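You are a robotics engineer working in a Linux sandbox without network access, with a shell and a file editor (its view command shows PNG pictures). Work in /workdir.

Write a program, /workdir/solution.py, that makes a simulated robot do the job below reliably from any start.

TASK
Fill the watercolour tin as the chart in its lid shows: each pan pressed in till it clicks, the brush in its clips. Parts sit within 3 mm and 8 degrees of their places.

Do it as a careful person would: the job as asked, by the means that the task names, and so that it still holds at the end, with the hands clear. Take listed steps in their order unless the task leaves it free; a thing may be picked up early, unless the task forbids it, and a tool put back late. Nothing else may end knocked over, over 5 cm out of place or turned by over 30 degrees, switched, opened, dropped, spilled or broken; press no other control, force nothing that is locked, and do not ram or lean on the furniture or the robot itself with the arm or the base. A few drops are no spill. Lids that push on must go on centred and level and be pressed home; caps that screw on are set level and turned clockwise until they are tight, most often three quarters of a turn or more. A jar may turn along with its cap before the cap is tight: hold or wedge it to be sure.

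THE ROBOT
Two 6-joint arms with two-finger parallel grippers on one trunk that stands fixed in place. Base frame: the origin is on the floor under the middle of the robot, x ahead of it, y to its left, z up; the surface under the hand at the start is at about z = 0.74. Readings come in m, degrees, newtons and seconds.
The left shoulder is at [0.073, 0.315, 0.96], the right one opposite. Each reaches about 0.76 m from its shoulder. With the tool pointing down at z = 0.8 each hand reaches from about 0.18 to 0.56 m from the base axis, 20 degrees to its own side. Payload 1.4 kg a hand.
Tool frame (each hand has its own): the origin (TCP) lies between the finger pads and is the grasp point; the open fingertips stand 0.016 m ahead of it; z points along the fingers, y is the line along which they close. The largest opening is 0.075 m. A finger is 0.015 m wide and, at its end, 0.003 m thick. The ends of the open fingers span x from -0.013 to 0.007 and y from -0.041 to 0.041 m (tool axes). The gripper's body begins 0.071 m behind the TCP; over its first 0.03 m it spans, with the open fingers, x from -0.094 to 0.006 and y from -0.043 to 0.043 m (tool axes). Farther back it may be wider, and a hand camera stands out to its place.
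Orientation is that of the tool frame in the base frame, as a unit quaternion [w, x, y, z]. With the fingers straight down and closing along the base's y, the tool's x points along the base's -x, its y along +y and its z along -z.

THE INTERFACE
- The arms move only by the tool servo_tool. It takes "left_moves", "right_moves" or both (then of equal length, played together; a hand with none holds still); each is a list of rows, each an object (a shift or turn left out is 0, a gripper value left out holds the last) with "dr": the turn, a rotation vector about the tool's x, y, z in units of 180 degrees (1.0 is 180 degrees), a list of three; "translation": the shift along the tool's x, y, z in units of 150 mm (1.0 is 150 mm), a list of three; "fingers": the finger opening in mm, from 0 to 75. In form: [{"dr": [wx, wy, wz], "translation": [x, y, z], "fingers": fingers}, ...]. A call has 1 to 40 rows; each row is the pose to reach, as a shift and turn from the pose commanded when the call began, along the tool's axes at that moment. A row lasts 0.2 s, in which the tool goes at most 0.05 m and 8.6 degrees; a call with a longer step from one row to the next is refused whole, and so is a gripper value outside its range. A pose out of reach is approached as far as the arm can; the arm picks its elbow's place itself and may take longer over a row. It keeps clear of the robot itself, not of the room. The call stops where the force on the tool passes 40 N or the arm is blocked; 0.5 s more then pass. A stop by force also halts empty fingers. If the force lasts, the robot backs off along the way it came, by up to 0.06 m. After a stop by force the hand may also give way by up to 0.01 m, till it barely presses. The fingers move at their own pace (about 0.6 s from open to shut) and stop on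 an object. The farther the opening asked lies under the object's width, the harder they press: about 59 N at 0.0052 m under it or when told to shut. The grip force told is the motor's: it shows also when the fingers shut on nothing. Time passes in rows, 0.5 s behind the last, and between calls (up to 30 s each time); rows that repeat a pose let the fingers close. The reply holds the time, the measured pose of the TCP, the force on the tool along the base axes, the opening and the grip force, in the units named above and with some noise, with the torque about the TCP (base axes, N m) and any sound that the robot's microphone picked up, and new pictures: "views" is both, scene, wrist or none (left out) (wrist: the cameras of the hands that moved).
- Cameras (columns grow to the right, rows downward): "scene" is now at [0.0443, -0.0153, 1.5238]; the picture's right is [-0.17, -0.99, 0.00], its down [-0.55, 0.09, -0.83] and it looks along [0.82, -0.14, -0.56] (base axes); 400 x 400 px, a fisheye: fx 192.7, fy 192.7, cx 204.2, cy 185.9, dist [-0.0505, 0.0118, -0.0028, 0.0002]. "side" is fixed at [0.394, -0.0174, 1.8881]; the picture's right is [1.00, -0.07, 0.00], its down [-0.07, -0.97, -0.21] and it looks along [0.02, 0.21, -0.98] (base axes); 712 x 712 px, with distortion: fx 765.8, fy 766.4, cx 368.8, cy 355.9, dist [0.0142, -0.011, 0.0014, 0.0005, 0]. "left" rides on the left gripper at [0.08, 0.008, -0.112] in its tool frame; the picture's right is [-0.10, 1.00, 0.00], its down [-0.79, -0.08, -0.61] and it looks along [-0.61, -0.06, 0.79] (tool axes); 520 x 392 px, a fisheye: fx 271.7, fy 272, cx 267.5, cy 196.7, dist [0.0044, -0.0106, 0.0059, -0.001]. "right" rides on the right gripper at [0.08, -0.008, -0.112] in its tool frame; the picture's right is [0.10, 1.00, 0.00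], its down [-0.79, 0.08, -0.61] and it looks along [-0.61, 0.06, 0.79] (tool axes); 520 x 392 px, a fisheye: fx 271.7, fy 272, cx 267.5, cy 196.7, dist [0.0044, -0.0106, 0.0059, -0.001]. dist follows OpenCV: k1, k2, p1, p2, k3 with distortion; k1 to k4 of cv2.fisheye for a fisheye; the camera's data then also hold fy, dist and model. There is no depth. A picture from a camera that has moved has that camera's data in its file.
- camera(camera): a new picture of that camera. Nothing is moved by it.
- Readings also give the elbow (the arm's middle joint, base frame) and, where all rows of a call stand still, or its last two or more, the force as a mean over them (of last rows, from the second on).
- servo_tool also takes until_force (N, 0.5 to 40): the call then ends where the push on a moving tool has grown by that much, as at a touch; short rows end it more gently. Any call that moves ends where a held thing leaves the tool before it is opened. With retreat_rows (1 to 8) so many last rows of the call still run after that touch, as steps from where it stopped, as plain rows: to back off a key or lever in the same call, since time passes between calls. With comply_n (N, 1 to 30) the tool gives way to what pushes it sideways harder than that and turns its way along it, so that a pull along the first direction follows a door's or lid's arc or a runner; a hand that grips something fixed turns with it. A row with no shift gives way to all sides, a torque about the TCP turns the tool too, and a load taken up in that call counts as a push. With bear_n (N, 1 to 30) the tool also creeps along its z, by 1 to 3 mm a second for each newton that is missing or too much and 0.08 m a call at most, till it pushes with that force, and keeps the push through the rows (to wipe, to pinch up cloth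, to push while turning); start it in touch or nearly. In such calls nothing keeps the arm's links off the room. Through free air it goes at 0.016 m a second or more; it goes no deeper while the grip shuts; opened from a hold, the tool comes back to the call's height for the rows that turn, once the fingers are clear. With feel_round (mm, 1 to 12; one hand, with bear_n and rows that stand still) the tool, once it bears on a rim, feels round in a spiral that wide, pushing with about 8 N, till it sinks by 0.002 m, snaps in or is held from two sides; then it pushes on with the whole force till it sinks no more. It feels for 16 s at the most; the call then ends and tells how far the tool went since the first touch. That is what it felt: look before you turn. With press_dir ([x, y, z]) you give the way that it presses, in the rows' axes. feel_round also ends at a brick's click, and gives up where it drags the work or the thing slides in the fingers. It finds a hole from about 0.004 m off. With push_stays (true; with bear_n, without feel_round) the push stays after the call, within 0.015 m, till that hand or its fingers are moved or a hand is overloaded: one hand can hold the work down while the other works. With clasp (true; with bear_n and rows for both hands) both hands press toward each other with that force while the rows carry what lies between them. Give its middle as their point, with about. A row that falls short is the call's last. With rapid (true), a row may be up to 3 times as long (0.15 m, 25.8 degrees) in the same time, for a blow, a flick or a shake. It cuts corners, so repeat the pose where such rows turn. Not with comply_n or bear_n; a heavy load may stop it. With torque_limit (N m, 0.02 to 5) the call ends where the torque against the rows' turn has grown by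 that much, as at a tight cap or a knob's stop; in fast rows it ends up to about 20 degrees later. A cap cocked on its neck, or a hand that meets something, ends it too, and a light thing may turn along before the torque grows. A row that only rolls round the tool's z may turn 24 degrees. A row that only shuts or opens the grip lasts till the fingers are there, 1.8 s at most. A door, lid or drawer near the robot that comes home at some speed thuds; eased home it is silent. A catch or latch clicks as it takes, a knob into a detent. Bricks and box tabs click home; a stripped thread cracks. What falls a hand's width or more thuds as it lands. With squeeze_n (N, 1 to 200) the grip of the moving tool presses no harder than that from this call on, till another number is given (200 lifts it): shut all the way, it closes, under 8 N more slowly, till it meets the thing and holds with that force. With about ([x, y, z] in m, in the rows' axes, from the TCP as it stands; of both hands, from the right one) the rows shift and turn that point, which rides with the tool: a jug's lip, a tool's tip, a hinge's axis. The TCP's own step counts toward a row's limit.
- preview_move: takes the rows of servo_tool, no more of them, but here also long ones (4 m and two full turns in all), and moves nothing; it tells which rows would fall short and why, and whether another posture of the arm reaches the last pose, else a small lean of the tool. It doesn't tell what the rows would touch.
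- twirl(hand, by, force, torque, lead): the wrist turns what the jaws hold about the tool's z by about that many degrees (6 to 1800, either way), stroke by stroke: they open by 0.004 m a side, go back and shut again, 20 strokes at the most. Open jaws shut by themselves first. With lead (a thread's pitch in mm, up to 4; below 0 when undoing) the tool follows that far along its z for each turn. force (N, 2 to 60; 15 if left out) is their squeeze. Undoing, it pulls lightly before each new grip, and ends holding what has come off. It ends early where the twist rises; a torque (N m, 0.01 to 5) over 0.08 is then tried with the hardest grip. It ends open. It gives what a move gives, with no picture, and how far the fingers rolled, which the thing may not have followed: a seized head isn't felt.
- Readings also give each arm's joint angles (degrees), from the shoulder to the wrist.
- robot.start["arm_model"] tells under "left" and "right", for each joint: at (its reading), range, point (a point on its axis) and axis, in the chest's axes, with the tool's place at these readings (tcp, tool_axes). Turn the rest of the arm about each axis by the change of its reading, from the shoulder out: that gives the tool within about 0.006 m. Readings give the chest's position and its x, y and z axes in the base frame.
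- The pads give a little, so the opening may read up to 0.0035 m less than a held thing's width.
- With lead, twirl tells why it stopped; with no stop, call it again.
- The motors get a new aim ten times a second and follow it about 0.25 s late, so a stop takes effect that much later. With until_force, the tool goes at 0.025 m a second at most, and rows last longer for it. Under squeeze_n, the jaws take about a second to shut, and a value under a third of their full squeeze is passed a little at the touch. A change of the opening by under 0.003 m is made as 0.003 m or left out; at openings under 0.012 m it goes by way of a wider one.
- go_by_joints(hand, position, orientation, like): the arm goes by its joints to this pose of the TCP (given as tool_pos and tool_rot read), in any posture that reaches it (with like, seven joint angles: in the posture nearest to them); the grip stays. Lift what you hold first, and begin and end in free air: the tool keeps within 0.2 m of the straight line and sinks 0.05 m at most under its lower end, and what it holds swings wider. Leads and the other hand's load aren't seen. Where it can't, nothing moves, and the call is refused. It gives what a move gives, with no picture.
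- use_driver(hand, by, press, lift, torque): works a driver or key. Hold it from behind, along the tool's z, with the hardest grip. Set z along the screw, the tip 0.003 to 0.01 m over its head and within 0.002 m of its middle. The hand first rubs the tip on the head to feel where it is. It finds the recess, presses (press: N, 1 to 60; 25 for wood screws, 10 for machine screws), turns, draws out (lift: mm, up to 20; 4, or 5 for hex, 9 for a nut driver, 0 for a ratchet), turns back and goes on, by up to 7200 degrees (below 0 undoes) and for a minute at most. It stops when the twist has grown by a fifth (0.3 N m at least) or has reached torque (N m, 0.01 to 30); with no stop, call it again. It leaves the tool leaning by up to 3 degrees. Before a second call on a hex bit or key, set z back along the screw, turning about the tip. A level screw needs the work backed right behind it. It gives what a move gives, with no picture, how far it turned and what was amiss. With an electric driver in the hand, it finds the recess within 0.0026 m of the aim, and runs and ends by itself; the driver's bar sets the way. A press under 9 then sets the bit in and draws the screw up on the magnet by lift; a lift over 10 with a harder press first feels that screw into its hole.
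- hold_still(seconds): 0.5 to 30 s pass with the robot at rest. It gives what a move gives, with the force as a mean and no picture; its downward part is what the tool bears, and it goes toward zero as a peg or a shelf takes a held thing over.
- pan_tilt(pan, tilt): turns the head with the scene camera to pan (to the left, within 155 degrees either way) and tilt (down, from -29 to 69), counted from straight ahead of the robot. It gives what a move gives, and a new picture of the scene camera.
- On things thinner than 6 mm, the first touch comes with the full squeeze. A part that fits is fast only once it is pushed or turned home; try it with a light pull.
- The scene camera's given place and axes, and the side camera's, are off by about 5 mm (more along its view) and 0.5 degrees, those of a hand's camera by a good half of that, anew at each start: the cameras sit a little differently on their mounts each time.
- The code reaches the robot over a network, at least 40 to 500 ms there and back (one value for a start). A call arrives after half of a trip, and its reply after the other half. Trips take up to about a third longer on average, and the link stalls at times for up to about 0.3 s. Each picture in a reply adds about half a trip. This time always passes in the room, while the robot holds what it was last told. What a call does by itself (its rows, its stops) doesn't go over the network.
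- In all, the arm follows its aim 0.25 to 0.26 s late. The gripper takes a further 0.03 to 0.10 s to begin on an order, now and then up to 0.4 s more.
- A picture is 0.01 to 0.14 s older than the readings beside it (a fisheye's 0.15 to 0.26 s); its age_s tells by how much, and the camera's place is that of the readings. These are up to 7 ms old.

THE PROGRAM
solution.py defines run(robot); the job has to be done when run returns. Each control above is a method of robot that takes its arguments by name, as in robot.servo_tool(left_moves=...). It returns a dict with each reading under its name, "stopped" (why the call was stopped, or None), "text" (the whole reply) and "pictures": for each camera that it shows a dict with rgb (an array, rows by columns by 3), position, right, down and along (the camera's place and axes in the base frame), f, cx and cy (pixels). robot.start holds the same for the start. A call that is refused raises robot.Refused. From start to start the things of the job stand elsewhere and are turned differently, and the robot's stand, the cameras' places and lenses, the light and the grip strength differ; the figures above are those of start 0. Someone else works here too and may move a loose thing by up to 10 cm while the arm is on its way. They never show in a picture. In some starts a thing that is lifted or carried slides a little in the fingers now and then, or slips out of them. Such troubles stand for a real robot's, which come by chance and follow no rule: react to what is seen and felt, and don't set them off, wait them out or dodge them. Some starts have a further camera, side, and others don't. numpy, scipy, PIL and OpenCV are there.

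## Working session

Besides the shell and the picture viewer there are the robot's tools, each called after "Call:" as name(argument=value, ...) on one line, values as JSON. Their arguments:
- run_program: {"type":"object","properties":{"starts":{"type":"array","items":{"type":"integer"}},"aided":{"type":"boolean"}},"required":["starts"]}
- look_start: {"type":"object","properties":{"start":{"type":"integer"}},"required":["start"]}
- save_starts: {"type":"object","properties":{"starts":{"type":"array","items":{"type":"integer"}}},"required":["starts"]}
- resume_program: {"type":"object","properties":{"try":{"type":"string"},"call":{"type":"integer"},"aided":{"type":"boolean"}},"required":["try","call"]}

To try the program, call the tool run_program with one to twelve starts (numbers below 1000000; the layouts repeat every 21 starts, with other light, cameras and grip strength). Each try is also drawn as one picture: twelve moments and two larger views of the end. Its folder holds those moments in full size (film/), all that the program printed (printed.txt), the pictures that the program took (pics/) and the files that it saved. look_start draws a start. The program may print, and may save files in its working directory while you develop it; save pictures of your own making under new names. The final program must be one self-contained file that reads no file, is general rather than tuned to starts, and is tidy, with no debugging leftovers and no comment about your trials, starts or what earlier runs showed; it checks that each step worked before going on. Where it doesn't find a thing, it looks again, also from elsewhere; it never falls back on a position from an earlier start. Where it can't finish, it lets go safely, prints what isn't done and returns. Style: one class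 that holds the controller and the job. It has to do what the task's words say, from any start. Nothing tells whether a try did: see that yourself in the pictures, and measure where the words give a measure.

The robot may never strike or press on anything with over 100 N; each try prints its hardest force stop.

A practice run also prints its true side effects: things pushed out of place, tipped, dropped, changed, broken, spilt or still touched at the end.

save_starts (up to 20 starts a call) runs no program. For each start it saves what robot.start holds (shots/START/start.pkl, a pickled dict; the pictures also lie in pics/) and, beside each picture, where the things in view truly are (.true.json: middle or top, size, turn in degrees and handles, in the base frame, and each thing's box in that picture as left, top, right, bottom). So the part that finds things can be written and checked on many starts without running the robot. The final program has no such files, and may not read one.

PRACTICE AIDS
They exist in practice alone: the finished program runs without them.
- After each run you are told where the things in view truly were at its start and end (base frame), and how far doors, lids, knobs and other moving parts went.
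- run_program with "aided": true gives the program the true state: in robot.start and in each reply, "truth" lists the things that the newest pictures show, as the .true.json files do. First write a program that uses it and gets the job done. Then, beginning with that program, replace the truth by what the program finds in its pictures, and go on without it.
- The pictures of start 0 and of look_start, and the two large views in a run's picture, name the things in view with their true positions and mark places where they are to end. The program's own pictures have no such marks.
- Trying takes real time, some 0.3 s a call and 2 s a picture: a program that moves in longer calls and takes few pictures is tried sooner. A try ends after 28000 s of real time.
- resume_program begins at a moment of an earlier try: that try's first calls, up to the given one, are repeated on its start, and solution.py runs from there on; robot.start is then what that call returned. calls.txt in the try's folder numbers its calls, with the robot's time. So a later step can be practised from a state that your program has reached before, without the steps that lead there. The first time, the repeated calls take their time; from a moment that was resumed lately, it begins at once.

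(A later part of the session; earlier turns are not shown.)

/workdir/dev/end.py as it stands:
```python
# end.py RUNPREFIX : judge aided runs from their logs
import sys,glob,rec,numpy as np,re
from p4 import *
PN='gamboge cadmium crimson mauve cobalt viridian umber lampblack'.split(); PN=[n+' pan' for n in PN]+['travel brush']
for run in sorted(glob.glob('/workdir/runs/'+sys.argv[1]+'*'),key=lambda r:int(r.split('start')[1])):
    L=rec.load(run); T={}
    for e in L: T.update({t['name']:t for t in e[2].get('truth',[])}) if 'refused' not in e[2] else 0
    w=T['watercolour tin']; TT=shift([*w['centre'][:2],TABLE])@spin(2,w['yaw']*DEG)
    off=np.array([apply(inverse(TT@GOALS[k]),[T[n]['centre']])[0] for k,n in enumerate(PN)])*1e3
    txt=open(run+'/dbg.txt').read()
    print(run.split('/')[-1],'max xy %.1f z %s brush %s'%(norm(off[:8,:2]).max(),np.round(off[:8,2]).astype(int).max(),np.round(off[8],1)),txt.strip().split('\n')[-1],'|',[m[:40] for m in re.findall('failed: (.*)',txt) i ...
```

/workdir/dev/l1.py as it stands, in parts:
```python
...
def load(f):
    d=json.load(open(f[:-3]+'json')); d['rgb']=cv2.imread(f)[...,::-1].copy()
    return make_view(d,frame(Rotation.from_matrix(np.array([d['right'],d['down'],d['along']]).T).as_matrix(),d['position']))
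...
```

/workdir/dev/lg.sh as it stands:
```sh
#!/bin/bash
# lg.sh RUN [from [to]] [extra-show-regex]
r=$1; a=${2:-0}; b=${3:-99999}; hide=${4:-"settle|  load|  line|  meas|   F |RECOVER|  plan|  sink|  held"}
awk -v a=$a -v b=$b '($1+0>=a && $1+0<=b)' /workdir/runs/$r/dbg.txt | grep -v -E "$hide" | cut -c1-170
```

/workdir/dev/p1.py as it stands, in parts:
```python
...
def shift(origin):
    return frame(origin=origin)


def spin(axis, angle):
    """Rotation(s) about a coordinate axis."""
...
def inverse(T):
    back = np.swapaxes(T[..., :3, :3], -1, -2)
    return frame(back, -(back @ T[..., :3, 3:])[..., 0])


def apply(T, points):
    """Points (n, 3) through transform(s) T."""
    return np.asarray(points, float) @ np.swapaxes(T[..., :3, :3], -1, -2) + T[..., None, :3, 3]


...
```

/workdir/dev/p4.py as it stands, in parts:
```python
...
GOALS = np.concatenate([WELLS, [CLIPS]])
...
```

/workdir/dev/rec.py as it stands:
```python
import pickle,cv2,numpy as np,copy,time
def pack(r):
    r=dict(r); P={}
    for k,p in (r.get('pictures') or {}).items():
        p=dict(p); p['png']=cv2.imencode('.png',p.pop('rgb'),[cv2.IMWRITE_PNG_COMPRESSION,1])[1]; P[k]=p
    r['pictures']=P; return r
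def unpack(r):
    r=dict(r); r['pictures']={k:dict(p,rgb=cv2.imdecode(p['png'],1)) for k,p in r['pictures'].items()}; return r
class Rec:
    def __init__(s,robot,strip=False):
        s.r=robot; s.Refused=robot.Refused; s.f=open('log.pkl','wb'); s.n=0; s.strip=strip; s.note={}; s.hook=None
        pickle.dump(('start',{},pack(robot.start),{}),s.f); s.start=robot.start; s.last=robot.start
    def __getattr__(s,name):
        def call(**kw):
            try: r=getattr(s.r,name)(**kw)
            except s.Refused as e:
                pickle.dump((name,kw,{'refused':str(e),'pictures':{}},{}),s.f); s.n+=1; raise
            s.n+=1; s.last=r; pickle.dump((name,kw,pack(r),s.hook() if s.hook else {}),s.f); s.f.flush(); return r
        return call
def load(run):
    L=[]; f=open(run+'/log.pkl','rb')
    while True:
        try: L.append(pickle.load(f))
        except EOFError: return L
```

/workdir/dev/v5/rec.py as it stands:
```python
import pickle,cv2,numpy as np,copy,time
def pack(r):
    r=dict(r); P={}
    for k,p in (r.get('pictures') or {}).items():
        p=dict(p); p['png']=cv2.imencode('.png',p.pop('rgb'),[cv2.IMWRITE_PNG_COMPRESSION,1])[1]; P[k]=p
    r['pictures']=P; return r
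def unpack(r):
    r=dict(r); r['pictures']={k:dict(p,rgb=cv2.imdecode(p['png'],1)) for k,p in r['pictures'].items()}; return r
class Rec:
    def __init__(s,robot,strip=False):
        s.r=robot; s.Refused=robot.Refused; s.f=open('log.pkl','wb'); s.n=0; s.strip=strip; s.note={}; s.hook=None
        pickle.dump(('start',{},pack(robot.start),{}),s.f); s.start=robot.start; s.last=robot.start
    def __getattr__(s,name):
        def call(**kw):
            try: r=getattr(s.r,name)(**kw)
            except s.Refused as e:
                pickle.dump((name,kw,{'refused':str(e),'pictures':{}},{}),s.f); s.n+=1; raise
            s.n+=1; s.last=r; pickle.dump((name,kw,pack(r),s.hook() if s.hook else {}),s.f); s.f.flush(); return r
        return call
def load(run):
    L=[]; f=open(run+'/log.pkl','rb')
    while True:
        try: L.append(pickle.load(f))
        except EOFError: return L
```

Call:
run_program(starts=[106,101,109,104,1003,15,238,258,227,245], aided=true)

```text
start 106: the program ran to its end; ended at 2037 s after 781 calls; force stops 0; side effects: none; picture: runs/043_start106/film.png
truly, at the start (base frame, m): watercolour tin middle [0.519, -0.097, 0.746], turned 23.0 degrees; travel brush middle [0.476, -0.27, 0.762], turned -90.0 degrees; gamboge pan middle [0.503, 0.223, 0.754], turned 170.0 degrees; cadmium pan middle [0.524, -0.328, 0.754], turned 145.0 degrees; crimson pan middle [0.485, 0.064, 0.751], turned -137.0 degrees; mauve pan middle [0.582, -0.302, 0.754], turned -59.0 degrees; cobalt pan middle [0.482, 0.13, 0.754], turned -88.0 degrees; viridian pan middle [0.575, 0.218, 0.754], turned 1.0 degrees; umber pan middle [0.533, -0.208, 0.754], turned -104.0 degrees; lampblack pan middle [0.456, 0.234, 0.75], turned -133.0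 degrees; pan board middle [0.538, 0.15, 0.744], turned -90.0 degrees; turquoise pan middle [0.575, 0.1, 0.754], turned -90.0 degrees; watercolour tin lid middle [0.492, -0.032, 0.795], turned to 112.0 degrees (shut 0.0, open 112.0); brush board middle [0.538, -0.27, 0.751], turned -90.0 degrees; rose pan middle [0.568, -0.251, 0.754], turned -90.0 degrees
truly, at the end (base frame, m): watercolour tin middle [0.515, -0.093, 0.746], turned 23.0 degrees; travel brush middle [0.526, -0.122, 0.752], turned 23.0 degrees; gamboge pan middle [0.441, -0.116, 0.751], turned -157.0 degrees; cadmium pan middle [0.462, -0.108, 0.751], turned -157.0 degrees; crimson pan middle [0.482, -0.099, 0.751], turned -157.0 degrees; mauve pan middle [0.502, -0.09, 0.751], turned 23.0 degrees; cobalt pan middle [0.522, -0.082, 0.751], turned 23.0 degrees; viridian pan middle [0.543, -0.073, 0.751], turned 23.0 degrees; umber pan middle [0.563, -0.065, 0.751], turned -157.0 degrees; lampblack pan middle [0.583, -0.056, 0.751], turned 23.0 degrees; brush board middle [0.539, -0.27, 0.751], turned -90.0 degrees; rose pan middle [0.568, -0.251, 0.754], turned -90.0 degrees
truly, parts that move: watercolour tin lid turns from 0 (shut) to 112 (open) degrees: 112 at the start, 111.8 to 112 on the way, 112 at the end
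seated [0, 1, 2, 3, 4, 5, 6, 7, 8] tries [2 3 2 2 2 3 2 3 1]

start 101: the program ran to its end; ended at 1226 s after 466 calls; force stops 1, the hardest at 40 N; side effects: none; picture: runs/043_start101/film.png
truly, at the start (base frame, m): watercolour tin middle [0.422, -0.008, 0.746], turned 28.0 degrees; travel brush middle [0.426, -0.22, 0.762], turned -90.0 degrees; gamboge pan middle [0.547, 0.256, 0.754], turned 130.0 degrees; cadmium pan middle [0.518, -0.163, 0.754], turned -90.0 degrees; crimson pan middle [0.553, 0.208, 0.754], turned 60.0 degrees; mauve pan middle [0.482, -0.285, 0.754], turned 93.0 degrees; cobalt pan middle [0.408, 0.116, 0.75], turned -153.0 degrees; viridian pan middle [0.468, 0.146, 0.754], turned -129.0 degrees; umber pan middle [0.518, -0.239, 0.754], turned -90.0 degrees; lampblack pan middle [0.424, 0.247, 0.754], turned -62.0 degrees; watercolour tin lid middle [0.389, 0.055, 0.795], turned to 112.0 degrees (shut 0.0, open 112.0); brush board middle [0.488, -0.22, 0.751], turned -90.0 degrees; rose pan middle [0.518, -0.201, 0.754], turned -90.0 degrees; pan board middle [0.488, 0.2, 0.744], turned -90.0 degrees; turquoise pan middle [0.525, 0.15, 0.754], turned -90.0 degrees
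truly, at the end (base frame, m): watercolour tin middle [0.42, -0.005, 0.746], turned 28.0 degrees; travel brush middle [0.433, -0.032, 0.752], turned 28.0 degrees; gamboge pan middle [0.349, -0.034, 0.751], turned -152.0 degrees; cadmium pan middle [0.368, -0.024, 0.751], turned -152.0 degrees; crimson pan middle [0.388, -0.014, 0.751], turned -152.0 degrees; mauve pan middle [0.407, -0.004, 0.751], turned -152.0 degrees; cobalt pan middle [0.426, 0.007, 0.751], turned 28.0 degrees; viridian pan middle [0.446, 0.017, 0.751], turned 28.0 degrees; umber pan middle [0.465, 0.027, 0.751], turned -152.0 degrees; lampblack pan middle [0.485, 0.038, 0.751], turned 28.0 degrees; brush board middle [0.489, -0.22, 0.751], turned -90.0 degrees; pan board middle [0.488, 0.2, 0.744], turned -90.0 degrees; rose pan middle [0.519, -0.201, 0.754], turned -90.0 degrees
truly, parts that move: watercolour tin lid turns from 0 (shut) to 112 (open) degrees: 112 at the start, 111.7 to 112 on the way, 112 at the end
seated [0, 1, 2, 3, 4, 5, 6, 7, 8] tries [1 1 1 1 3 1 1 1 3]

start 109: the program ran to its end; ended at 1185 s after 466 calls; force stops 0; side effects: none; picture: runs/043_start109/film.png
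truly, at the start (base frame, m): watercolour tin middle [0.521, -0.017, 0.746], turned 82.0 degrees; travel brush middle [0.426, -0.22, 0.762], turned -90.0 degrees; gamboge pan middle [0.477, 0.189, 0.754], turned 119.0 degrees; cadmium pan middle [0.471, -0.207, 0.754], turned -22.0 degrees; crimson pan middle [0.525, 0.2, 0.754], turned -90.0 degrees; mauve pan middle [0.57, -0.231, 0.751], turned -146.0 degrees; cobalt pan middle [0.459, 0.122, 0.753], turned 178.0 degrees; viridian pan middle [0.561, 0.267, 0.754], turned 126.0 degrees; umber pan middle [0.497, -0.26, 0.754], turned -23.0 degrees; lampblack pan middle [0.427, 0.236, 0.754], turned -76.0 degrees; brush board middle [0.488, -0.22, 0.751], turned -90.0 degrees; rose pan middle [0.518, -0.201, 0.754], turned -90.0 degrees; pan board middle [0.488, 0.2, 0.744], turned -90.0 degrees
truly, at the end (base frame, m): watercolour tin middle [0.515, -0.019, 0.746], turned 83.0 degrees; travel brush middle [0.545, -0.023, 0.753], turned 83.0 degrees; gamboge pan middle [0.498, -0.094, 0.751], turned 83.0 degrees; cadmium pan middle [0.501, -0.072, 0.751], turned 83.0 degrees; crimson pan middle [0.504, -0.051, 0.751], turned 84.0 degrees; mauve pan middle [0.506, -0.029, 0.751], turned -97.0 degrees; cobalt pan middle [0.509, -0.007, 0.751], turned 83.0 degrees; viridian pan middle [0.511, 0.015, 0.751], turned 84.0 degrees; umber pan middle [0.514, 0.037, 0.751], turned 82.0 degrees; lampblack pan middle [0.516, 0.059, 0.751], turned 83.0 degrees; brush board middle [0.488, -0.22, 0.751], turned -90.0 degrees; pan board middle [0.488, 0.2, 0.744], turned -90.0 degrees; rose pan middle [0.518, -0.201, 0.754], turned -90.0 degrees
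truly, parts that move: watercolour tin lid turns from 0 (shut) to 112 (open) degrees: 112 at the start, 111.9 to 112 on the way, 112 at the end
seated [0, 1, 2, 3, 4, 5, 6, 7, 8] tries [2 1 3 2 2 1 1 1 2]

start 104: the program ran to its end; ended at 1212 s after 492 calls; force stops 0; side effects: none; picture: runs/043_start104/film.png
truly, at the start (base frame, m): watercolour tin middle [0.49, -0.064, 0.746], turned -124.0 degrees; travel brush middle [0.477, -0.269, 0.762], turned -90.0 degrees; gamboge pan middle [0.616, 0.168, 0.753], turned -61.0 degrees; cadmium pan middle [0.624, -0.289, 0.75], turned -17.0 degrees; crimson pan middle [0.552, 0.173, 0.754], turned 140.0 degrees; mauve pan middle [0.544, -0.291, 0.754], turned 130.0 degrees; cobalt pan middle [0.526, 0.091, 0.754], turned -64.0 degrees; viridian pan middle [0.604, 0.221, 0.754], turned -13.0 degrees; umber pan middle [0.522, -0.343, 0.754], turned -174.0 degrees; lampblack pan middle [0.465, 0.089, 0.754], turned 89.0 degrees; pan board middle [0.538, 0.15, 0.744], turned -90.0 degrees; turquoise pan middle [0.575, 0.1, 0.754], turned -90.0 degrees; watercolour tin lid middle [0.549, -0.103, 0.795], turned to 112.0 degrees (shut 0.0, open 112.0); brush board middle [0.539, -0.269, 0.751], turned -89.0 degrees; rose pan middle [0.569, -0.249, 0.754], turned -89.0 degrees
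truly, at the end (base frame, m): watercolour tin middle [0.49, -0.065, 0.746], turned -124.0 degrees; travel brush middle [0.464, -0.05, 0.752], turned -123.0 degrees; gamboge pan middle [0.539, -0.005, 0.751], turned -124.0 degrees; cadmium pan middle [0.527, -0.023, 0.751], turned 56.0 degrees; crimson pan middle [0.515, -0.042, 0.751], turned -124.0 degrees; mauve pan middle [0.503, -0.06, 0.751], turned -124.0 degrees; cobalt pan middle [0.491, -0.078, 0.751], turned -124.0 degrees; viridian pan middle [0.478, -0.097, 0.751], turned 56.0 degrees; umber pan middle [0.466, -0.115, 0.751], turned -124.0 degrees; lampblack pan middle [0.454, -0.133, 0.751], turned 57.0 degrees; brush board middle [0.539, -0.269, 0.751], turned -90.0 degrees
truly, parts that move: watercolour tin lid turns from 0 (shut) to 112 (open) degrees: 112 at the start, 112 to 112 on the way, 112 at the end; paper table etching paper drawer slides from 0 (shut) to 381 (open) mm: 0 at the start, 0 to 0 on the way, 0 at the end
seated [0, 1, 2, 3, 4, 5, 6, 7, 8] tries [2 2 2 2 2 2 2 1 1]

start 1003: the program ran to its end; ended at 1795 s after 633 calls; force stops 0; side effects: none; picture: runs/043_start1003/film.png
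truly, at the start (base frame, m): watercolour tin middle [0.512, 0.134, 0.746], turned 16.0 degrees; travel brush middle [0.426, -0.12, 0.762], turned -90.0 degrees; gamboge pan middle [0.43, 0.356, 0.754], turned 170.0 degrees; cadmium pan middle [0.57, -0.034, 0.75], turned -80.0 degrees; crimson pan middle [0.583, 0.373, 0.749], turned -3.0 degrees; mauve pan middle [0.504, -0.042, 0.753], turned -48.0 degrees; cobalt pan middle [0.449, 0.264, 0.754], turned 52.0 degrees; viridian pan middle [0.525, 0.35, 0.754], turned -90.0 degrees; umber pan middle [0.568, -0.148, 0.752], turned -81.0 degrees; lampblack pan middle [0.474, 0.373, 0.754], turned -67.0 degrees; brush board middle [0.488, -0.12, 0.751], turned -90.0 degrees; rose pan middle [0.518, -0.101, 0.754], turned -90.0 degrees
truly, at the end (base frame, m): watercolour tin middle [0.508, 0.135, 0.746], turned 16.0 degrees; travel brush middle [0.518, 0.107, 0.752], turned 16.0 degrees; gamboge pan middle [0.432, 0.121, 0.751], turned -164.0 degrees; cadmium pan middle [0.453, 0.128, 0.751], turned 16.0 degrees; crimson pan middle [0.474, 0.134, 0.751], turned 16.0 degrees; mauve pan middle [0.495, 0.14, 0.751], turned -163.0 degrees; cobalt pan middle [0.516, 0.146, 0.751], turned 16.0 degrees; viridian pan middle [0.537, 0.152, 0.751], turned 16.0 degrees; umber pan middle [0.558, 0.158, 0.751], turned 17.0 degrees; lampblack pan middle [0.58, 0.165, 0.751], turned 17.0 degrees; pan board middle [0.488, 0.3, 0.744], turned -90.0 degrees; watercolour tin lid middle [0.488, 0.203, 0.795], turned to 112.0 degrees (shut 0.0, open 112.0); turquoise pan middle [0.525, 0.25, 0.754], turned -90.0 degrees
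truly, parts that move: watercolour tin lid turns from 0 (shut) to 112 (open) degrees: 112 at the start, 111.9 to 112 on the way, 112 at the end; paper table etching paper drawer slides from 0 (shut) to 381 (open) mm: 0 at the start, 0 to 0 on the way, 0 at the end
seated [0, 1, 2, 3, 4, 5, 6, 7, 8] tries [1 2 6 3 1 3 2 2 1]

start 15: the program ran to its end; ended at 1535 s after 529 calls; force stops 0; side effects: none; picture: runs/043_start15/film.png
truly, at the start (base frame, m): watercolour tin middle [0.51, 0.04, 0.746], turned -178.0 degrees; travel brush middle [0.426, -0.115, 0.762], turned -87.0 degrees; gamboge pan middle [0.562, 0.347, 0.754], turned -149.0 degrees; cadmium pan middle [0.579, -0.109, 0.749], turned 10.0 degrees; crimson pan middle [0.488, 0.303, 0.754], turned -105.0 degrees; mauve pan middle [0.467, -0.104, 0.754], turned -129.0 degrees; cobalt pan middle [0.405, 0.232, 0.746], turned -75.0 degrees; viridian pan middle [0.507, 0.356, 0.754], turned 79.0 degrees; umber pan middle [0.55, -0.157, 0.754], turned -37.0 degrees; lampblack pan middle [0.463, 0.35, 0.754], turned -90.0 degrees; brush board middle [0.488, -0.111, 0.751], turned -87.0 degrees; pan board middle [0.5, 0.3, 0.744], turned -90.0 degrees; rose pan middle [0.517, -0.09, 0.754], turned -87.0 degrees
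truly, at the end (base frame, m): watercolour tin middle [0.508, 0.037, 0.746], turned -179.0 degrees; travel brush middle [0.508, 0.067, 0.753], turned -179.0 degrees; gamboge pan middle [0.585, 0.031, 0.752], turned 180.0 degrees; cadmium pan middle [0.563, 0.03, 0.751], turned 1.0 degrees; crimson pan middle [0.541, 0.03, 0.751], turned -179.0 degrees; mauve pan middle [0.519, 0.03, 0.751], turned -179.0 degrees; cobalt pan middle [0.497, 0.029, 0.751], turned 1.0 degrees; viridian pan middle [0.475, 0.029, 0.751], turned 1.0 degrees; umber pan middle [0.453, 0.028, 0.751], turned 1.0 degrees; lampblack pan middle [0.431, 0.028, 0.751], turned -179.0 degrees; pan board middle [0.501, 0.3, 0.744], turned -90.0 degrees; turquoise pan middle [0.538, 0.251, 0.754], turned -90.0 degrees
truly, parts that move: watercolour tin lid turns from 0 (shut) to 112 (open) degrees: 112 at the start, 109.3 to 112 on the way, 109.5 at the end; paper table etching paper drawer slides from 0 (shut) to 381 (open) mm: 0 at the start, 0 to 0 on the way, 0 at the end
seated [0, 1, 2, 3, 4, 5, 6, 7, 8] tries [4 4 1 1 1 1 1 1 2]

start 238: the program ran to its end; ended at 1167 s after 482 calls; force stops 0; side effects: none; picture: runs/043_start238/film.png
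truly, at the start (base frame, m): watercolour tin middle [0.52, 0.076, 0.746], turned 11.0 degrees; travel brush middle [0.476, -0.17, 0.762], turned -90.0 degrees; gamboge pan middle [0.448, 0.31, 0.746], turned -173.0 degrees; cadmium pan middle [0.522, -0.23, 0.754], turned 43.0 degrees; crimson pan middle [0.52, 0.335, 0.746], turned 89.0 degrees; mauve pan middle [0.622, -0.222, 0.751], turned -122.0 degrees; cobalt pan middle [0.558, 0.256, 0.754], turned -159.0 degrees; viridian pan middle [0.611, 0.255, 0.754], turned 132.0 degrees; umber pan middle [0.544, -0.096, 0.754], turned 47.0 degrees; lampblack pan middle [0.522, 0.202, 0.754], turned -108.0 degrees; watercolour tin lid middle [0.507, 0.146, 0.795], turned to 112.0 degrees (shut 0.0, open 112.0); pan board middle [0.538, 0.25, 0.744], turned -90.0 degrees; turquoise pan middle [0.575, 0.2, 0.754], turned -90.0 degrees; brush board middle [0.538, -0.17, 0.751], turned -90.0 degrees; rose pan middle [0.568, -0.151, 0.754], turned -90.0 degrees
truly, at the end (base frame, m): watercolour tin middle [0.52, 0.079, 0.746], turned 11.0 degrees; travel brush middle [0.527, 0.05, 0.752], turned 12.0 degrees; gamboge pan middle [0.443, 0.072, 0.751], turned -169.0 degrees; cadmium pan middle [0.465, 0.076, 0.751], turned 11.0 degrees; crimson pan middle [0.487, 0.081, 0.751], turned 11.0 degrees; mauve pan middle [0.508, 0.085, 0.751], turned 12.0 degrees; cobalt pan middle [0.53, 0.089, 0.751], turned -168.0 degrees; viridian pan middle [0.551, 0.094, 0.751], turned -169.0 degrees; umber pan middle [0.573, 0.098, 0.751], turned 11.0 degrees; lampblack pan middle [0.594, 0.103, 0.751], turned -169.0 degrees; pan board middle [0.538, 0.25, 0.744], turned -90.0 degrees
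truly, parts that move: watercolour tin lid turns from 0 (shut) to 112 (open) degrees: 112 at the start, 112 to 112 on the way, 112 at the end
seated [0, 1, 2, 3, 4, 5, 6, 7, 8] tries [1 1 1 3 2 1 2 2 1]

start 258: the program ran to its end; ended at 1281 s after 523 calls; force stops 0; side effects: none; picture: runs/043_start258/film.png
truly, at the start (base frame, m): watercolour tin middle [0.426, 0.117, 0.746], turned -12.0 degrees; travel brush middle [0.426, -0.12, 0.762], turned -90.0 degrees; gamboge pan middle [0.406, 0.371, 0.746], turned -64.0 degrees; cadmium pan middle [0.533, -0.205, 0.751], turned 40.0 degrees; crimson pan middle [0.566, 0.298, 0.75], turned -165.0 degrees; mauve pan middle [0.475, -0.161, 0.754], turned 6.0 degrees; cobalt pan middle [0.441, 0.263, 0.754], turned -107.0 degrees; viridian pan middle [0.467, 0.22, 0.754], turned 78.0 degrees; umber pan middle [0.466, -0.063, 0.754], turned 73.0 degrees; lampblack pan middle [0.431, 0.334, 0.754], turned -75.0 degrees; watercolour tin lid middle [0.441, 0.186, 0.795], turned to 112.0 degrees (shut 0.0, open 112.0); pan board middle [0.48, 0.296, 0.744], turned -75.0 degrees; turquoise pan middle [0.529, 0.257, 0.754], turned -75.0 degrees; brush board middle [0.488, -0.12, 0.751], turned -90.0 degrees; rose pan middle [0.518, -0.101, 0.754], turned -90.0 degrees
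truly, at the end (base frame, m): watercolour tin middle [0.425, 0.119, 0.746], turned -12.0 degrees; travel brush middle [0.419, 0.09, 0.752], turned -12.0 degrees; gamboge pan middle [0.351, 0.143, 0.751], turned -12.0 degrees; cadmium pan middle [0.373, 0.138, 0.751], turned -11.0 degrees; crimson pan middle [0.395, 0.134, 0.751], turned 168.0 degrees; mauve pan middle [0.416, 0.129, 0.751], turned -12.0 degrees; cobalt pan middle [0.438, 0.125, 0.751], turned 168.0 degrees; viridian pan middle [0.459, 0.12, 0.751], turned -12.0 degrees; umber pan middle [0.481, 0.116, 0.751], turned -11.0 degrees; lampblack pan middle [0.502, 0.111, 0.751], turned 168.0 degrees; pan board middle [0.48, 0.296, 0.744], turned -75.0 degrees; watercolour tin lid middle [0.44, 0.188, 0.795], turned to 112.0 degrees (shut 0.0, open 112.0); turquoise pan middle [0.529, 0.257, 0.754], turned -75.0 degrees
truly, parts that move: watercolour tin lid turns from 0 (shut) to 112 (open) degrees: 112 at the start, 111.7 to 112 on the way, 112 at the end
seated [0, 1, 2, 3, 4, 5, 6, 7, 8] tries [1 3 2 1 1 1 1 2 1]

start 227: the program ran to its end; ended at 924 s after 370 calls; force stops 0; side effects: none; picture: runs/043_start227/film.png
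truly, at the start (base frame, m): watercolour tin middle [0.422, -0.008, 0.746], turned 28.0 degrees; travel brush middle [0.426, -0.22, 0.762], turned -90.0 degrees; gamboge pan middle [0.547, 0.256, 0.754], turned 130.0 degrees; cadmium pan middle [0.518, -0.163, 0.754], turned -90.0 degrees; crimson pan middle [0.553, 0.208, 0.754], turned 60.0 degrees; mauve pan middle [0.482, -0.285, 0.754], turned 93.0 degrees; cobalt pan middle [0.408, 0.116, 0.75], turned -153.0 degrees; viridian pan middle [0.468, 0.146, 0.754], turned -129.0 degrees; umber pan middle [0.518, -0.239, 0.754], turned -90.0 degrees; lampblack pan middle [0.424, 0.247, 0.754], turned -62.0 degrees; watercolour tin lid middle [0.389, 0.055, 0.795], turned to 112.0 degrees (shut 0.0, open 112.0); pan board middle [0.488, 0.2, 0.744], turned -90.0 degrees; turquoise pan middle [0.525, 0.15, 0.754], turned -90.0 degrees; brush board middle [0.488, -0.22, 0.751], turned -90.0 degrees; rose pan middle [0.518, -0.201, 0.754], turned -90.0 degrees
truly, at the end (base frame, m): watercolour tin middle [0.418, -0.003, 0.746], turned 29.0 degrees; travel brush middle [0.431, -0.03, 0.752], turned 30.0 degrees; gamboge pan middle [0.347, -0.034, 0.751], turned -150.0 degrees; cadmium pan middle [0.366, -0.023, 0.751], turned -150.0 degrees; crimson pan middle [0.385, -0.012, 0.751], turned 29.0 degrees; mauve pan middle [0.405, -0.001, 0.751], turned 29.0 degrees; cobalt pan middle [0.424, 0.009, 0.751], turned 29.0 degrees; viridian pan middle [0.443, 0.02, 0.751], turned -151.0 degrees; umber pan middle [0.462, 0.031, 0.751], turned 29.0 degrees; lampblack pan middle [0.481, 0.042, 0.751], turned 29.0 degrees; brush board middle [0.488, -0.22, 0.751], turned -90.0 degrees; pan board middle [0.488, 0.2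, 0.744], turned -90.0 degrees; rose pan middle [0.518, -0.201, 0.754], turned -90.0 degrees
truly, parts that move: watercolour tin lid turns from 0 (shut) to 112 (open) degrees: 112 at the start, 104.6 to 112 on the way, 107.5 at the end
seated [0, 1, 2, 3, 4, 5, 6, 7, 8] tries [1 1 1 2 2 1 1 1 2]

start 245: the program ran to its end; ended at 2436 s after 1046 calls; force stops 1, the hardest at 40 N; side effects: none; picture: runs/043_start245/film.png
truly, at the start (base frame, m): watercolour tin middle [0.427, -0.123, 0.746], turned -88.0 degrees; travel brush middle [0.376, -0.32, 0.762], turned -90.0 degrees; gamboge pan middle [0.37, 0.146, 0.754], turned 161.0 degrees; cadmium pan middle [0.505, -0.26, 0.754], turned 99.0 degrees; crimson pan middle [0.449, 0.148, 0.754], turned 33.0 degrees; mauve pan middle [0.41, -0.276, 0.754], turned -162.0 degrees; cobalt pan middle [0.445, 0.037, 0.754], turned -157.0 degrees; viridian pan middle [0.498, 0.182, 0.754], turned -62.0 degrees; umber pan middle [0.419, -0.379, 0.754], turned 147.0 degrees; lampblack pan middle [0.394, 0.055, 0.754], turned 79.0 degrees; watercolour tin lid middle [0.498, -0.12, 0.795], turned to 112.0 degrees (shut 0.0, open 112.0); rose pan middle [0.468, -0.301, 0.754], turned -90.0 degrees; brush board middle [0.438, -0.32, 0.751], turned -90.0 degrees; turquoise pan middle [0.487, 0.063, 0.754], turned -85.0 degrees; pan board middle [0.446, 0.11, 0.744], turned -85.0 degrees
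truly, at the end (base frame, m): watercolour tin middle [0.429, -0.126, 0.746], turned -87.0 degrees; travel brush middle [0.377, -0.318, 0.761], turned -90.0 degrees; gamboge pan middle [0.433, -0.048, 0.751], turned 93.0 degrees; cadmium pan middle [0.434, -0.07, 0.751], turned -87.0 degrees; crimson pan middle [0.435, -0.092, 0.751], turned -87.0 degrees; mauve pan middle [0.436, -0.114, 0.751], turned -87.0 degrees; cobalt pan middle [0.402, -0.123, 0.751], turned -152.0 degrees; viridian pan middle [0.438, -0.158, 0.751], turned -87.0 degrees; umber pan middle [0.44, -0.184, 0.753], turned 93.0 degrees; lampblack pan middle [0.439, -0.21, 0.755], turned -88.0 degrees; brush board middle [0.439, -0.318, 0.751], turned -90.0 degrees; rose pan middle [0.469, -0.298, 0.754], turned -91.0 degrees
truly, parts that move: watercolour tin lid turns from 0 (shut) to 112 (open) degrees: 112 at the start, 112 to 112 on the way, 112 at the end
seated [0, 1, 2, 3, 5] tries [ 1  2  1  1  2  2 12 10  0]
```

```bash
cd /workdir/dev; python end.py 043 | cut -c1-220; ./lg.sh 043_start15 | grep -v -E "stock|gone|left \[|right \[" | cut -c1-130 | grep -n -i -B1 -A6 -E "gamboge|pop" | tail -48
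```

```text
043_start15 max xy 1.3 z 1 brush [-0.5  0.   1. ] 529 t=1535 cpu 85 | ['the place has gone out of reach']
043_start101 max xy 1.5 z 0 brush [-1.2  0.1  0. ] 466 t=1226 cpu 56 | ['stopped in row 3 (left hand): the force ']
043_start104 max xy 1.4 z 0 brush [2.1 0.1 0. ] 492 t=1212 cpu 81 | []
043_start106 max xy 1.6 z 0 brush [-1.2 -1.   0. ] 781 t=2037 cpu 190 | ['the thing lies otherwise than it seemed']
043_start109 max xy 1.5 z 0 brush [-0.3 -0.3  1. ] 466 t=1185 cpu 66 | []
043_start227 max xy 1.2 z 0 brush [-1.7  0.1  0. ] 370 t=924 cpu 56 | ['the tin has moved']
043_start238 max xy 1.0 z 0 brush [1.3 0.2 0. ] 482 t=1167 cpu 78 | []
043_start245 max xy 38.5 z 4 brush [189. -32.   9.] 1046 t=2436 cpu 196 | ['stopped in row 10 (right hand): the held', 'the fingers do not hold the thing', 'stopped in row 15 (right hand): the held', 'the fingers do not 
043_start258 max xy 0.8 z 0 brush [0.2 0.4 0. ] 523 t=1281 cpu 72 | []
043_start1003 max xy 1.0 z 0 brush [1.9 0.3 0. ] 633 t=1795 cpu 117 | []
3- 48 pur4:32(466,-99) bro2:10(548,-157) pin3:20(517,-84) yel3:0(577,-109) yel3:24(563,349) tur4:32(538,252) red3:24(489,305) blu2:1
4: 48 HANDLE gamboge pan t=134 err [ 1.3  2.  -0.2] tilt 0/0
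5- 70   review err [-0.3  1.5 -0.6] tilt 0/0 False
6: 70   left gamboge pan true [238.7 -76.2  -5. ] yaw 88 tilt 0
7: 70 HANDLE gamboge pan t=202 err [-0.3  1.5 -0.6] tilt 0/0
8- 96   review err [ 0.3  0.1 -0.5] tilt 0/0 False
9: 96   left gamboge pan true [ 234.  -126.1   -5. ] yaw 88 tilt 0
10: 96 HANDLE gamboge pan t=274 err [ 0.3  0.1 -0.5] tilt 0/0
11-115   review err [ 0.3 -0.5 -0.2] tilt 0/0 False
12:115   left gamboge pan true [ 237.  -127.2   -5. ] yaw 86 tilt 0
13:115 HANDLE gamboge pan t=331 err [ 0.3 -0.5 -0.2] tilt 0/0
14-152    heard snap
15:154   DONE gamboge pan true [-0.9 -0.1  0. ] yaw 0 tilt 0
16-154 HANDLE crimson pan t=450 err [ 0.2  1.1 -0. ] tilt 0/0
17-180    heard snap
18-182   DONE crimson pan true [0.1 0.1 0. ] yaw 1 tilt 0
19-182 HANDLE cobalt pan t=524 err [1.1 1.1 0.4] tilt 0/0
20-210    heard snap
21-212   DONE cobalt pan true [ 0.3 -0.9  0. ] yaw -1 tilt 0
--
47-464    heard snap
48:465   UNSEAT gamboge pan
49-465   UNSEAT cadmium pan
50-465   UNSEAT crimson pan
51:465    heard pop
52-466    heard snap
53-466   DONE cadmium pan true [ 0.1 -0.5  0. ] yaw 0 tilt 0
54-466 HANDLE travel brush t=1352 err [-1.6  0.   0.1] tilt 0/4
55-490   clips 26 0 [  0.  -13.3   0. ] true [197.6 117.6  -8. ] yaw -62 tilt 67
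56-490   review err [0.4 0.5 0.2] tilt 0/67 False
57-490   left travel brush true [197.6 117.6  -8. ] yaw -62 tilt 67
```

```bash
cd /workdir/dev; ./lg.sh 043_start15 440 468 "settle|  load|  meas|  plan" | cut -c1-150; cat > tr2.py <<'E'
import sys,rec,numpy as np
from p4 import *
PN=[n+' pan' for n in 'gamboge cadmium crimson mauve cobalt viridian umber lampblack'.split()]
L=rec.load('/workdir/runs/'+sys.argv[1]); T={}; last=None
for n,e in enumerate(L):
    if 'refused' in e[2]: continue
    T.update({t['name']:t for t in e[2].get('truth',[])}); w=T.get('watercolour tin')
    if not w or not int(sys.argv[2])<=n<=int(sys.argv[3]): continue
    TT=shift([*w['centre'][:2],TABLE])@spin(2,w['yaw']*DEG); s=[]
    for k in map(int,sys.argv[4:]):
        t=T[PN[k]]; o=apply(inverse(TT@GOALS[k]),[t['centre']])[0]*1e3; s.append('%d:%.0f,%.0f,%.0f t%d'%(k,*o,t['tilt']))
    s=' | '.join(s)
    if s!=last or e[2].get('heard'): print(n,s,e[2].get('heard') or '')
    last=s
E
python tr2.py 043_start15 440 530 0 1 2; grep -o "heard.*" ../runs/043_*/dbg.txt | cut -d: -f2 | sort | uniq -c
```

```text
443    F [-13.1, 7.3, 6.6] deliver 0.7889 true [-9.8  2.6 12. ] yaw 1 tilt 2
443   sink n5 [10.5 -3.8  9.2] true [-9.8  2.6 12. ] yaw 1 tilt 2
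444    F [-10.1, 6.4, 14.6] press 0.785 true [-9.8  2.6 12. ] yaw 1 tilt 2
445    F [1.8, -2.9, 19.5] press 0.7734 true [-9.8  1.6 12. ] yaw 1 tilt 1
446    F [-3.8, 2.6, 21.4] press 0.7817 true [-9.8  1.6 12. ] yaw 1 tilt 1
447    F [-3.1, 2.5, 1.2] press 0.7967 true [-9.8  1.6 12. ] yaw 1 tilt 2
451   line 8 n2 [ 0.5 -0.3] z 7.7 [-0.3 -0.4  0. ]
460   line 8 n8 [ 0.4 -0.9] z 5.4 [ 0.5 -0.2 -0. ]
461   sink n1 [ 3.3 -1.7  0.8] true [0.2 1.5 3. ] yaw 0 tilt 1
462    F [0.9, -0.7, 8.0] press 0.7751 true [ 0.1 -0.5  1. ] yaw 0 tilt 2
463    F [0.8, 0.8, 14.0] press 0.7721 true [ 0.1 -0.5  1. ] yaw 0 tilt 2
464    heard snap
464    F [0.4, 0.5, 18.7] press 0.7691 true [ 0.1 -0.5  0. ] yaw 0 tilt 1
465   UNSEAT gamboge pan
465   UNSEAT cadmium pan
465   UNSEAT crimson pan
465    heard pop
465    F [4.3, -2.2, 4.3] press 0.7779 true [ 0.1 -0.5  0. ] yaw 0 tilt 1
466    heard snap
466   DONE cadmium pan true [ 0.1 -0.5  0. ] yaw 0 tilt 0
466 HANDLE travel brush t=1352 err [-1.6  0.   0.1] tilt 0/4
440 0:0,-0,0 t0 | 1:-9,3,12 t2 | 2:0,0,0 t0 
443 0:0,-0,0 t0 | 1:-10,3,12 t2 | 2:0,0,0 t0 
445 0:0,-0,0 t0 | 1:-10,2,12 t1 | 2:0,0,0 t0 
447 0:0,-0,0 t0 | 1:-10,2,12 t2 | 2:0,0,0 t0 
448 0:0,-0,0 t0 | 1:0,-4,9 t1 | 2:0,0,0 t0 
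449 0:0,-0,0 t0 | 1:0,-4,9 t2 | 2:0,0,0 t0 
450 0:0,-0,0 t0 | 1:3,0,10 t1 | 2:0,0,0 t0 
451 0:0,-0,0 t0 | 1:3,1,10 t1 | 2:0,0,0 t0 
453 0:0,-0,0 t0 | 1:0,0,13 t1 | 2:0,0,0 t0 
454 0:0,-0,0 t0 | 1:3,-1,5 t1 | 2:0,0,0 t0 
455 0:0,-0,0 t0 | 1:-1,2,12 t1 | 2:0,0,0 t0 
456 0:0,-0,0 t0 | 1:0,1,13 t1 | 2:0,0,0 t0 
457 0:0,-0,0 t0 | 1:3,0,7 t1 | 2:0,0,0 t0 
458 0:0,-0,0 t0 | 1:1,1,9 t1 | 2:0,0,0 t0 
459 0:0,-0,0 t0 | 1:-3,4,19 t0 | 2:0,0,0 t0 
460 0:0,-0,0 t0 | 1:0,2,11 t1 | 2:0,0,0 t0 
461 0:0,-0,0 t0 | 1:0,1,3 t1 | 2:0,0,0 t0 
462 0:0,-0,0 t0 | 1:0,-1,1 t2 | 2:0,-1,0 t0 
464 0:0,-0,0 t0 | 1:0,-1,0 t1 | 2:0,-1,0 t0 snap
465 0:0,-1,0 t0 | 1:0,-1,0 t1 | 2:0,-1,0 t0 pop
466 0:0,-1,1 t0 | 1:0,-1,0 t0 | 2:0,-1,0 t0 snap
      2 heard pop
     79 heard snap
      1 heard thud
```

```bash
cd /workdir/dev; grep -E "plan|held" ../runs/043_start15/dbg.txt | awk '$1>415 && $1<466' | cut -c1-120; python - <<'E'
import rec,numpy as np
L=rec.load('/workdir/runs/043_start15')
for n in (461,463,464,465,466,467,468,527,528):
    r=L[n][2]; h=L[n][3]['hand']
    print(n,L[n][0],len(L[n][1].get(h+'_moves',[])),r['time'],r[h+'_finger_gap'],r[h+'_contact_force'],[(t['name'][:4],t['centre'][2],t['foot_top_z'],t['tilt']) for t in r.get('truth',[]) if t['name'][:4] in('gamb','cadm','crim') or t['name']=='watercolour tin'])
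for n in (464,465,466): print([l for l in L[n][2]['text'].split('\n') if 'heard' in l or 'sound' in l])
E
grep -B6 -A12 "heard pop" ../runs/043_start245/dbg.txt ../runs/043_start10*/dbg.txt ../runs/043_start2[235]*/dbg.txt -h | grep -v -E "settle|  load" | cut -c1-120 | head -20
```

```text
461 servo_tool 9 1342.7 0.0286 [1.2, -0.4, 1.4] [('wate', 0.746, [0.74, 0.753], 0), ('gamb', 0.751, [0.745, 0.757], 0), ('cadm', 0.754, [0.748, 0.761], 1), ('crim', 0.751, [0.745, 0.757], 0)]
463 servo_tool 5 1346.6 0.0286 [0.8, 0.8, 14.0] [('wate', 0.746, [0.74, 0.753], 0), ('gamb', 0.751, [0.745, 0.757], 0), ('cadm', 0.752, [0.746, 0.759], 2), ('crim', 0.751, [0.745, 0.757], 0)]
464 servo_tool 5 1348.5 0.0288 [0.4, 0.5, 18.7] [('wate', 0.746, [0.74, 0.753], 0), ('gamb', 0.751, [0.745, 0.757], 0), ('cadm', 0.751, [0.745, 0.757], 1), ('crim', 0.751, [0.745, 0.757], 0)]
465 servo_tool 6 1350.6 0.0286 [4.3, -2.2, 4.3] [('wate', 0.746, [0.74, 0.753], 0), ('gamb', 0.751, [0.745, 0.757], 0), ('cadm', 0.751, [0.745, 0.758], 1), ('crim', 0.751, [0.745, 0.757], 0)]
466 servo_tool 1 1351.9 0.0376 [-5.9, 4.9, -0.1] [('wate', 0.746, [0.74, 0.753], 0), ('gamb', 0.752, [0.746, 0.758], 0), ('cadm', 0.751, [0.745, 0.757], 0), ('crim', 0.751, [0.745, 0.757], 0)]
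467 servo_tool 6 1354.1 0.0376 [5.8, -3.8, 0.6] [('wate', 0.746, [0.74, 0.753], 0), ('gamb', 0.752, [0.746, 0.758], 0), ('cadm', 0.751, [0.745, 0.757], 0), ('crim', 0.751, [0.745, 0.757], 0)]
468 servo_tool 22 1359.5 0.0376 [3.6, 1.6, 0.4] [('wate', 0.746, [0.74, 0.753], 0), ('gamb', 0.752, [0.746, 0.758], 0), ('cadm', 0.751, [0.745, 0.757], 0), ('crim', 0.751, [0.745, 0.757], 0)]
527 servo_tool 10 1528.2 0.0751 [-8.0, 2.6, -1.7] [('wate', 0.746, [0.74, 0.753], 0), ('gamb', 0.752, [0.746, 0.758], 0), ('cadm', 0.751, [0.745, 0.757], 0), ('crim', 0.751, [0.745, 0.757], 0)]
528 servo_tool 1 1529.3 0.0751 [-6.7, 3.7, -1.8] [('wate', 0.746, [0.74, 0.753], 0), ('gamb', 0.752, [0.746, 0.758], 0), ('cadm', 0.751, [0.745, 0.757], 0), ('crim', 0.751, [0.745, 0.757], 0)]
['heard: snap']
['heard: pop']
['heard: snap']
154   line 8 n1 [ 0.4 -0.1] z 9.9 [0.4 0.1 0.1]
159   sink n5 [-0.1  0.3  2.7] true [-1.7  0.7  4. ] yaw 0 tilt 2
160    F [-2.3, 0.8, 12.5] press 0.7655 true [-1.7  0.7  4. ] yaw 0 tilt 2
161    heard snap
161    F [-3.0, 1.4, 17.6] press 0.761 true [ 0.1 -0.7  0. ] yaw 0 tilt 1
162   UNSEAT viridian pan
162    heard pop
162    F [-1.7, 0.8, 4.6] press 0.7639 true [ 0.1 -0.7  0. ] yaw 0 tilt 1
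163    heard snap
163   DONE viridian pan true [ 0.1 -0.7  0. ] yaw 0 tilt 0
163 HANDLE cobalt pan t=365 err [ 6.1  0.4 -0.2] tilt 0/0
166   plan left final 2.7 pitch 15 w 30 up 1.00 [-25.  66. -41. -36.  10.  33.]
168   meas True err [ 4.3 -1.  -0.2] tilt 0/0 misfit 0.090
169   line 9 n1 [ 0.7 -0.2] z 8.0 [ 0.  -0.4  0.1]
170   meas True err [ 4.2 -1.2 -0.2] tilt 0/0 misfit 0.124
```

```bash
cd /workdir; ls dev; wc -l dev/p*.py; cat dev/build.sh; cat dev/lg.sh; ls runs | tail -15
```

```text
__pycache__
a1.py
a2.py
a3.pkl
a3.py
a4.py
a5.py
a6.py
a7.py
an1.py
an2.pkl
an2.py
an3.py
an4.py
an5.py
an6.py
an7.py
an8.pkl
an8.py
ba1.py
ba2.pkl
ba2.py
ba3.pkl
ba3.py
ba4.pkl
ba4.py
build.sh
built.py
c2.py
cam.py
cand_a.pkl
chk.py
cl.py
col1.pkl
col1.py
col2.py
collect.py
cols.pkl
d1.py
d2.py
d3.py
d4.py
d5.py
d6.py
d7.py
data.py
dbg.py
e1.py
e11.py
e12.py
e13.py
e14.py
e2.py
e3.py
e4.py
e5.py
e6.py
e7.py
e8.py
e9.py
ed.py
ef.py
end.py
exp1.py
exp2.py
f1.py
f2.py
f3.py
f4.py
f5.py
fake.py
fb1.py
fing.py
g1.pkl
g1.py
g2.py
g3.py
g4.py
g5.pkl
g5.py
g6.py
g7.py
g8.py
g9.py
h.py
he1.py
he2.py
head.txt
inhand.pkl
k2.py
kin.py
l1.py
l2.pkl
l2.py
l3.py
l4.pkl
l4.py
l4_base.pkl
l4_clip.pkl
l5.py
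l6.py
l6b.py
l7.py
lag1.pkl
lag1.py
lag2.py
lag3.py
lg.sh
log009.pkl
log014.pkl
m1.png
m2.png
mont.py
mount.py
mounts.pkl
offs.pkl
ov.py
ov2.py
p1.py
p2.py
p3.py
p3_v2.py
p4.py
p4_old.py
p4_v2.py
p4_v3.py
pb2.pkl
pb2.py
pb3.py
pba.py
pf.py
pm.py
reach.py
rec.py
rect.py
rl.py
s1.py
s2.py
s3.py
s4.pkl
s4.py
s5.py
show.py
snap.py
summ.py
t.png
t1.py
t10.py
t11.py
t12.py
t13.py
t14.py
t15.py
t16.py
t17.py
t18.py
t2.py
t3.py
t4.py
t4_012.pkl
t4_345.pkl
t5.py
t6.py
t7.py
t7.sh
t8.py
t9.py
tile.py
tr.py
tr2.py
v1.py
v2.py
v3.py
v4
v5
v6
wrapper.py
x1.py
x2.py
x3.py
x4.py
   207 dev/p1.py
   251 dev/p2.py
   469 dev/p3.py
   395 dev/p3_v2.py
  1001 dev/p4.py
   622 dev/p4_old.py
   715 dev/p4_v2.py
   806 dev/p4_v3.py
    45 dev/pb2.py
    30 dev/pb3.py
    32 dev/pba.py
    34 dev/pf.py
    10 dev/pm.py
  4617 total
#!/bin/bash
# build.sh OUT : concatenate the parts
cd /workdir/dev
python - "$1" <<'P'
import sys,re
parts=[open(f'p{i}.py').read() for i in (1,2,3,4)]
out=parts[0].rstrip('\n')+'\n'
for p in parts[1:]:
    out+='\n\n'+re.sub(r'^from p\d import \*\n+','',p).rstrip('\n')+'\n'
open(sys.argv[1],'w').write(open('head.txt').read()+out)
P
#!/bin/bash
# lg.sh RUN [from [to]] [extra-show-regex]
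r=$1; a=${2:-0}; b=${3:-99999}; hide=${4:-"settle|  load|  line|  meas|   F |RECOVER|  plan|  sink|  held"}
awk -v a=$a -v b=$b '($1+0>=a && $1+0<=b)' /workdir/runs/$r/dbg.txt | grep -v -E "$hide" | cut -c1-170
042_start15
042_start227
042_start238
042_start245
042_start258
043_start1003
043_start101
043_start104
043_start106
043_start109
043_start15
043_start227
043_start238
043_start245
043_start258
```

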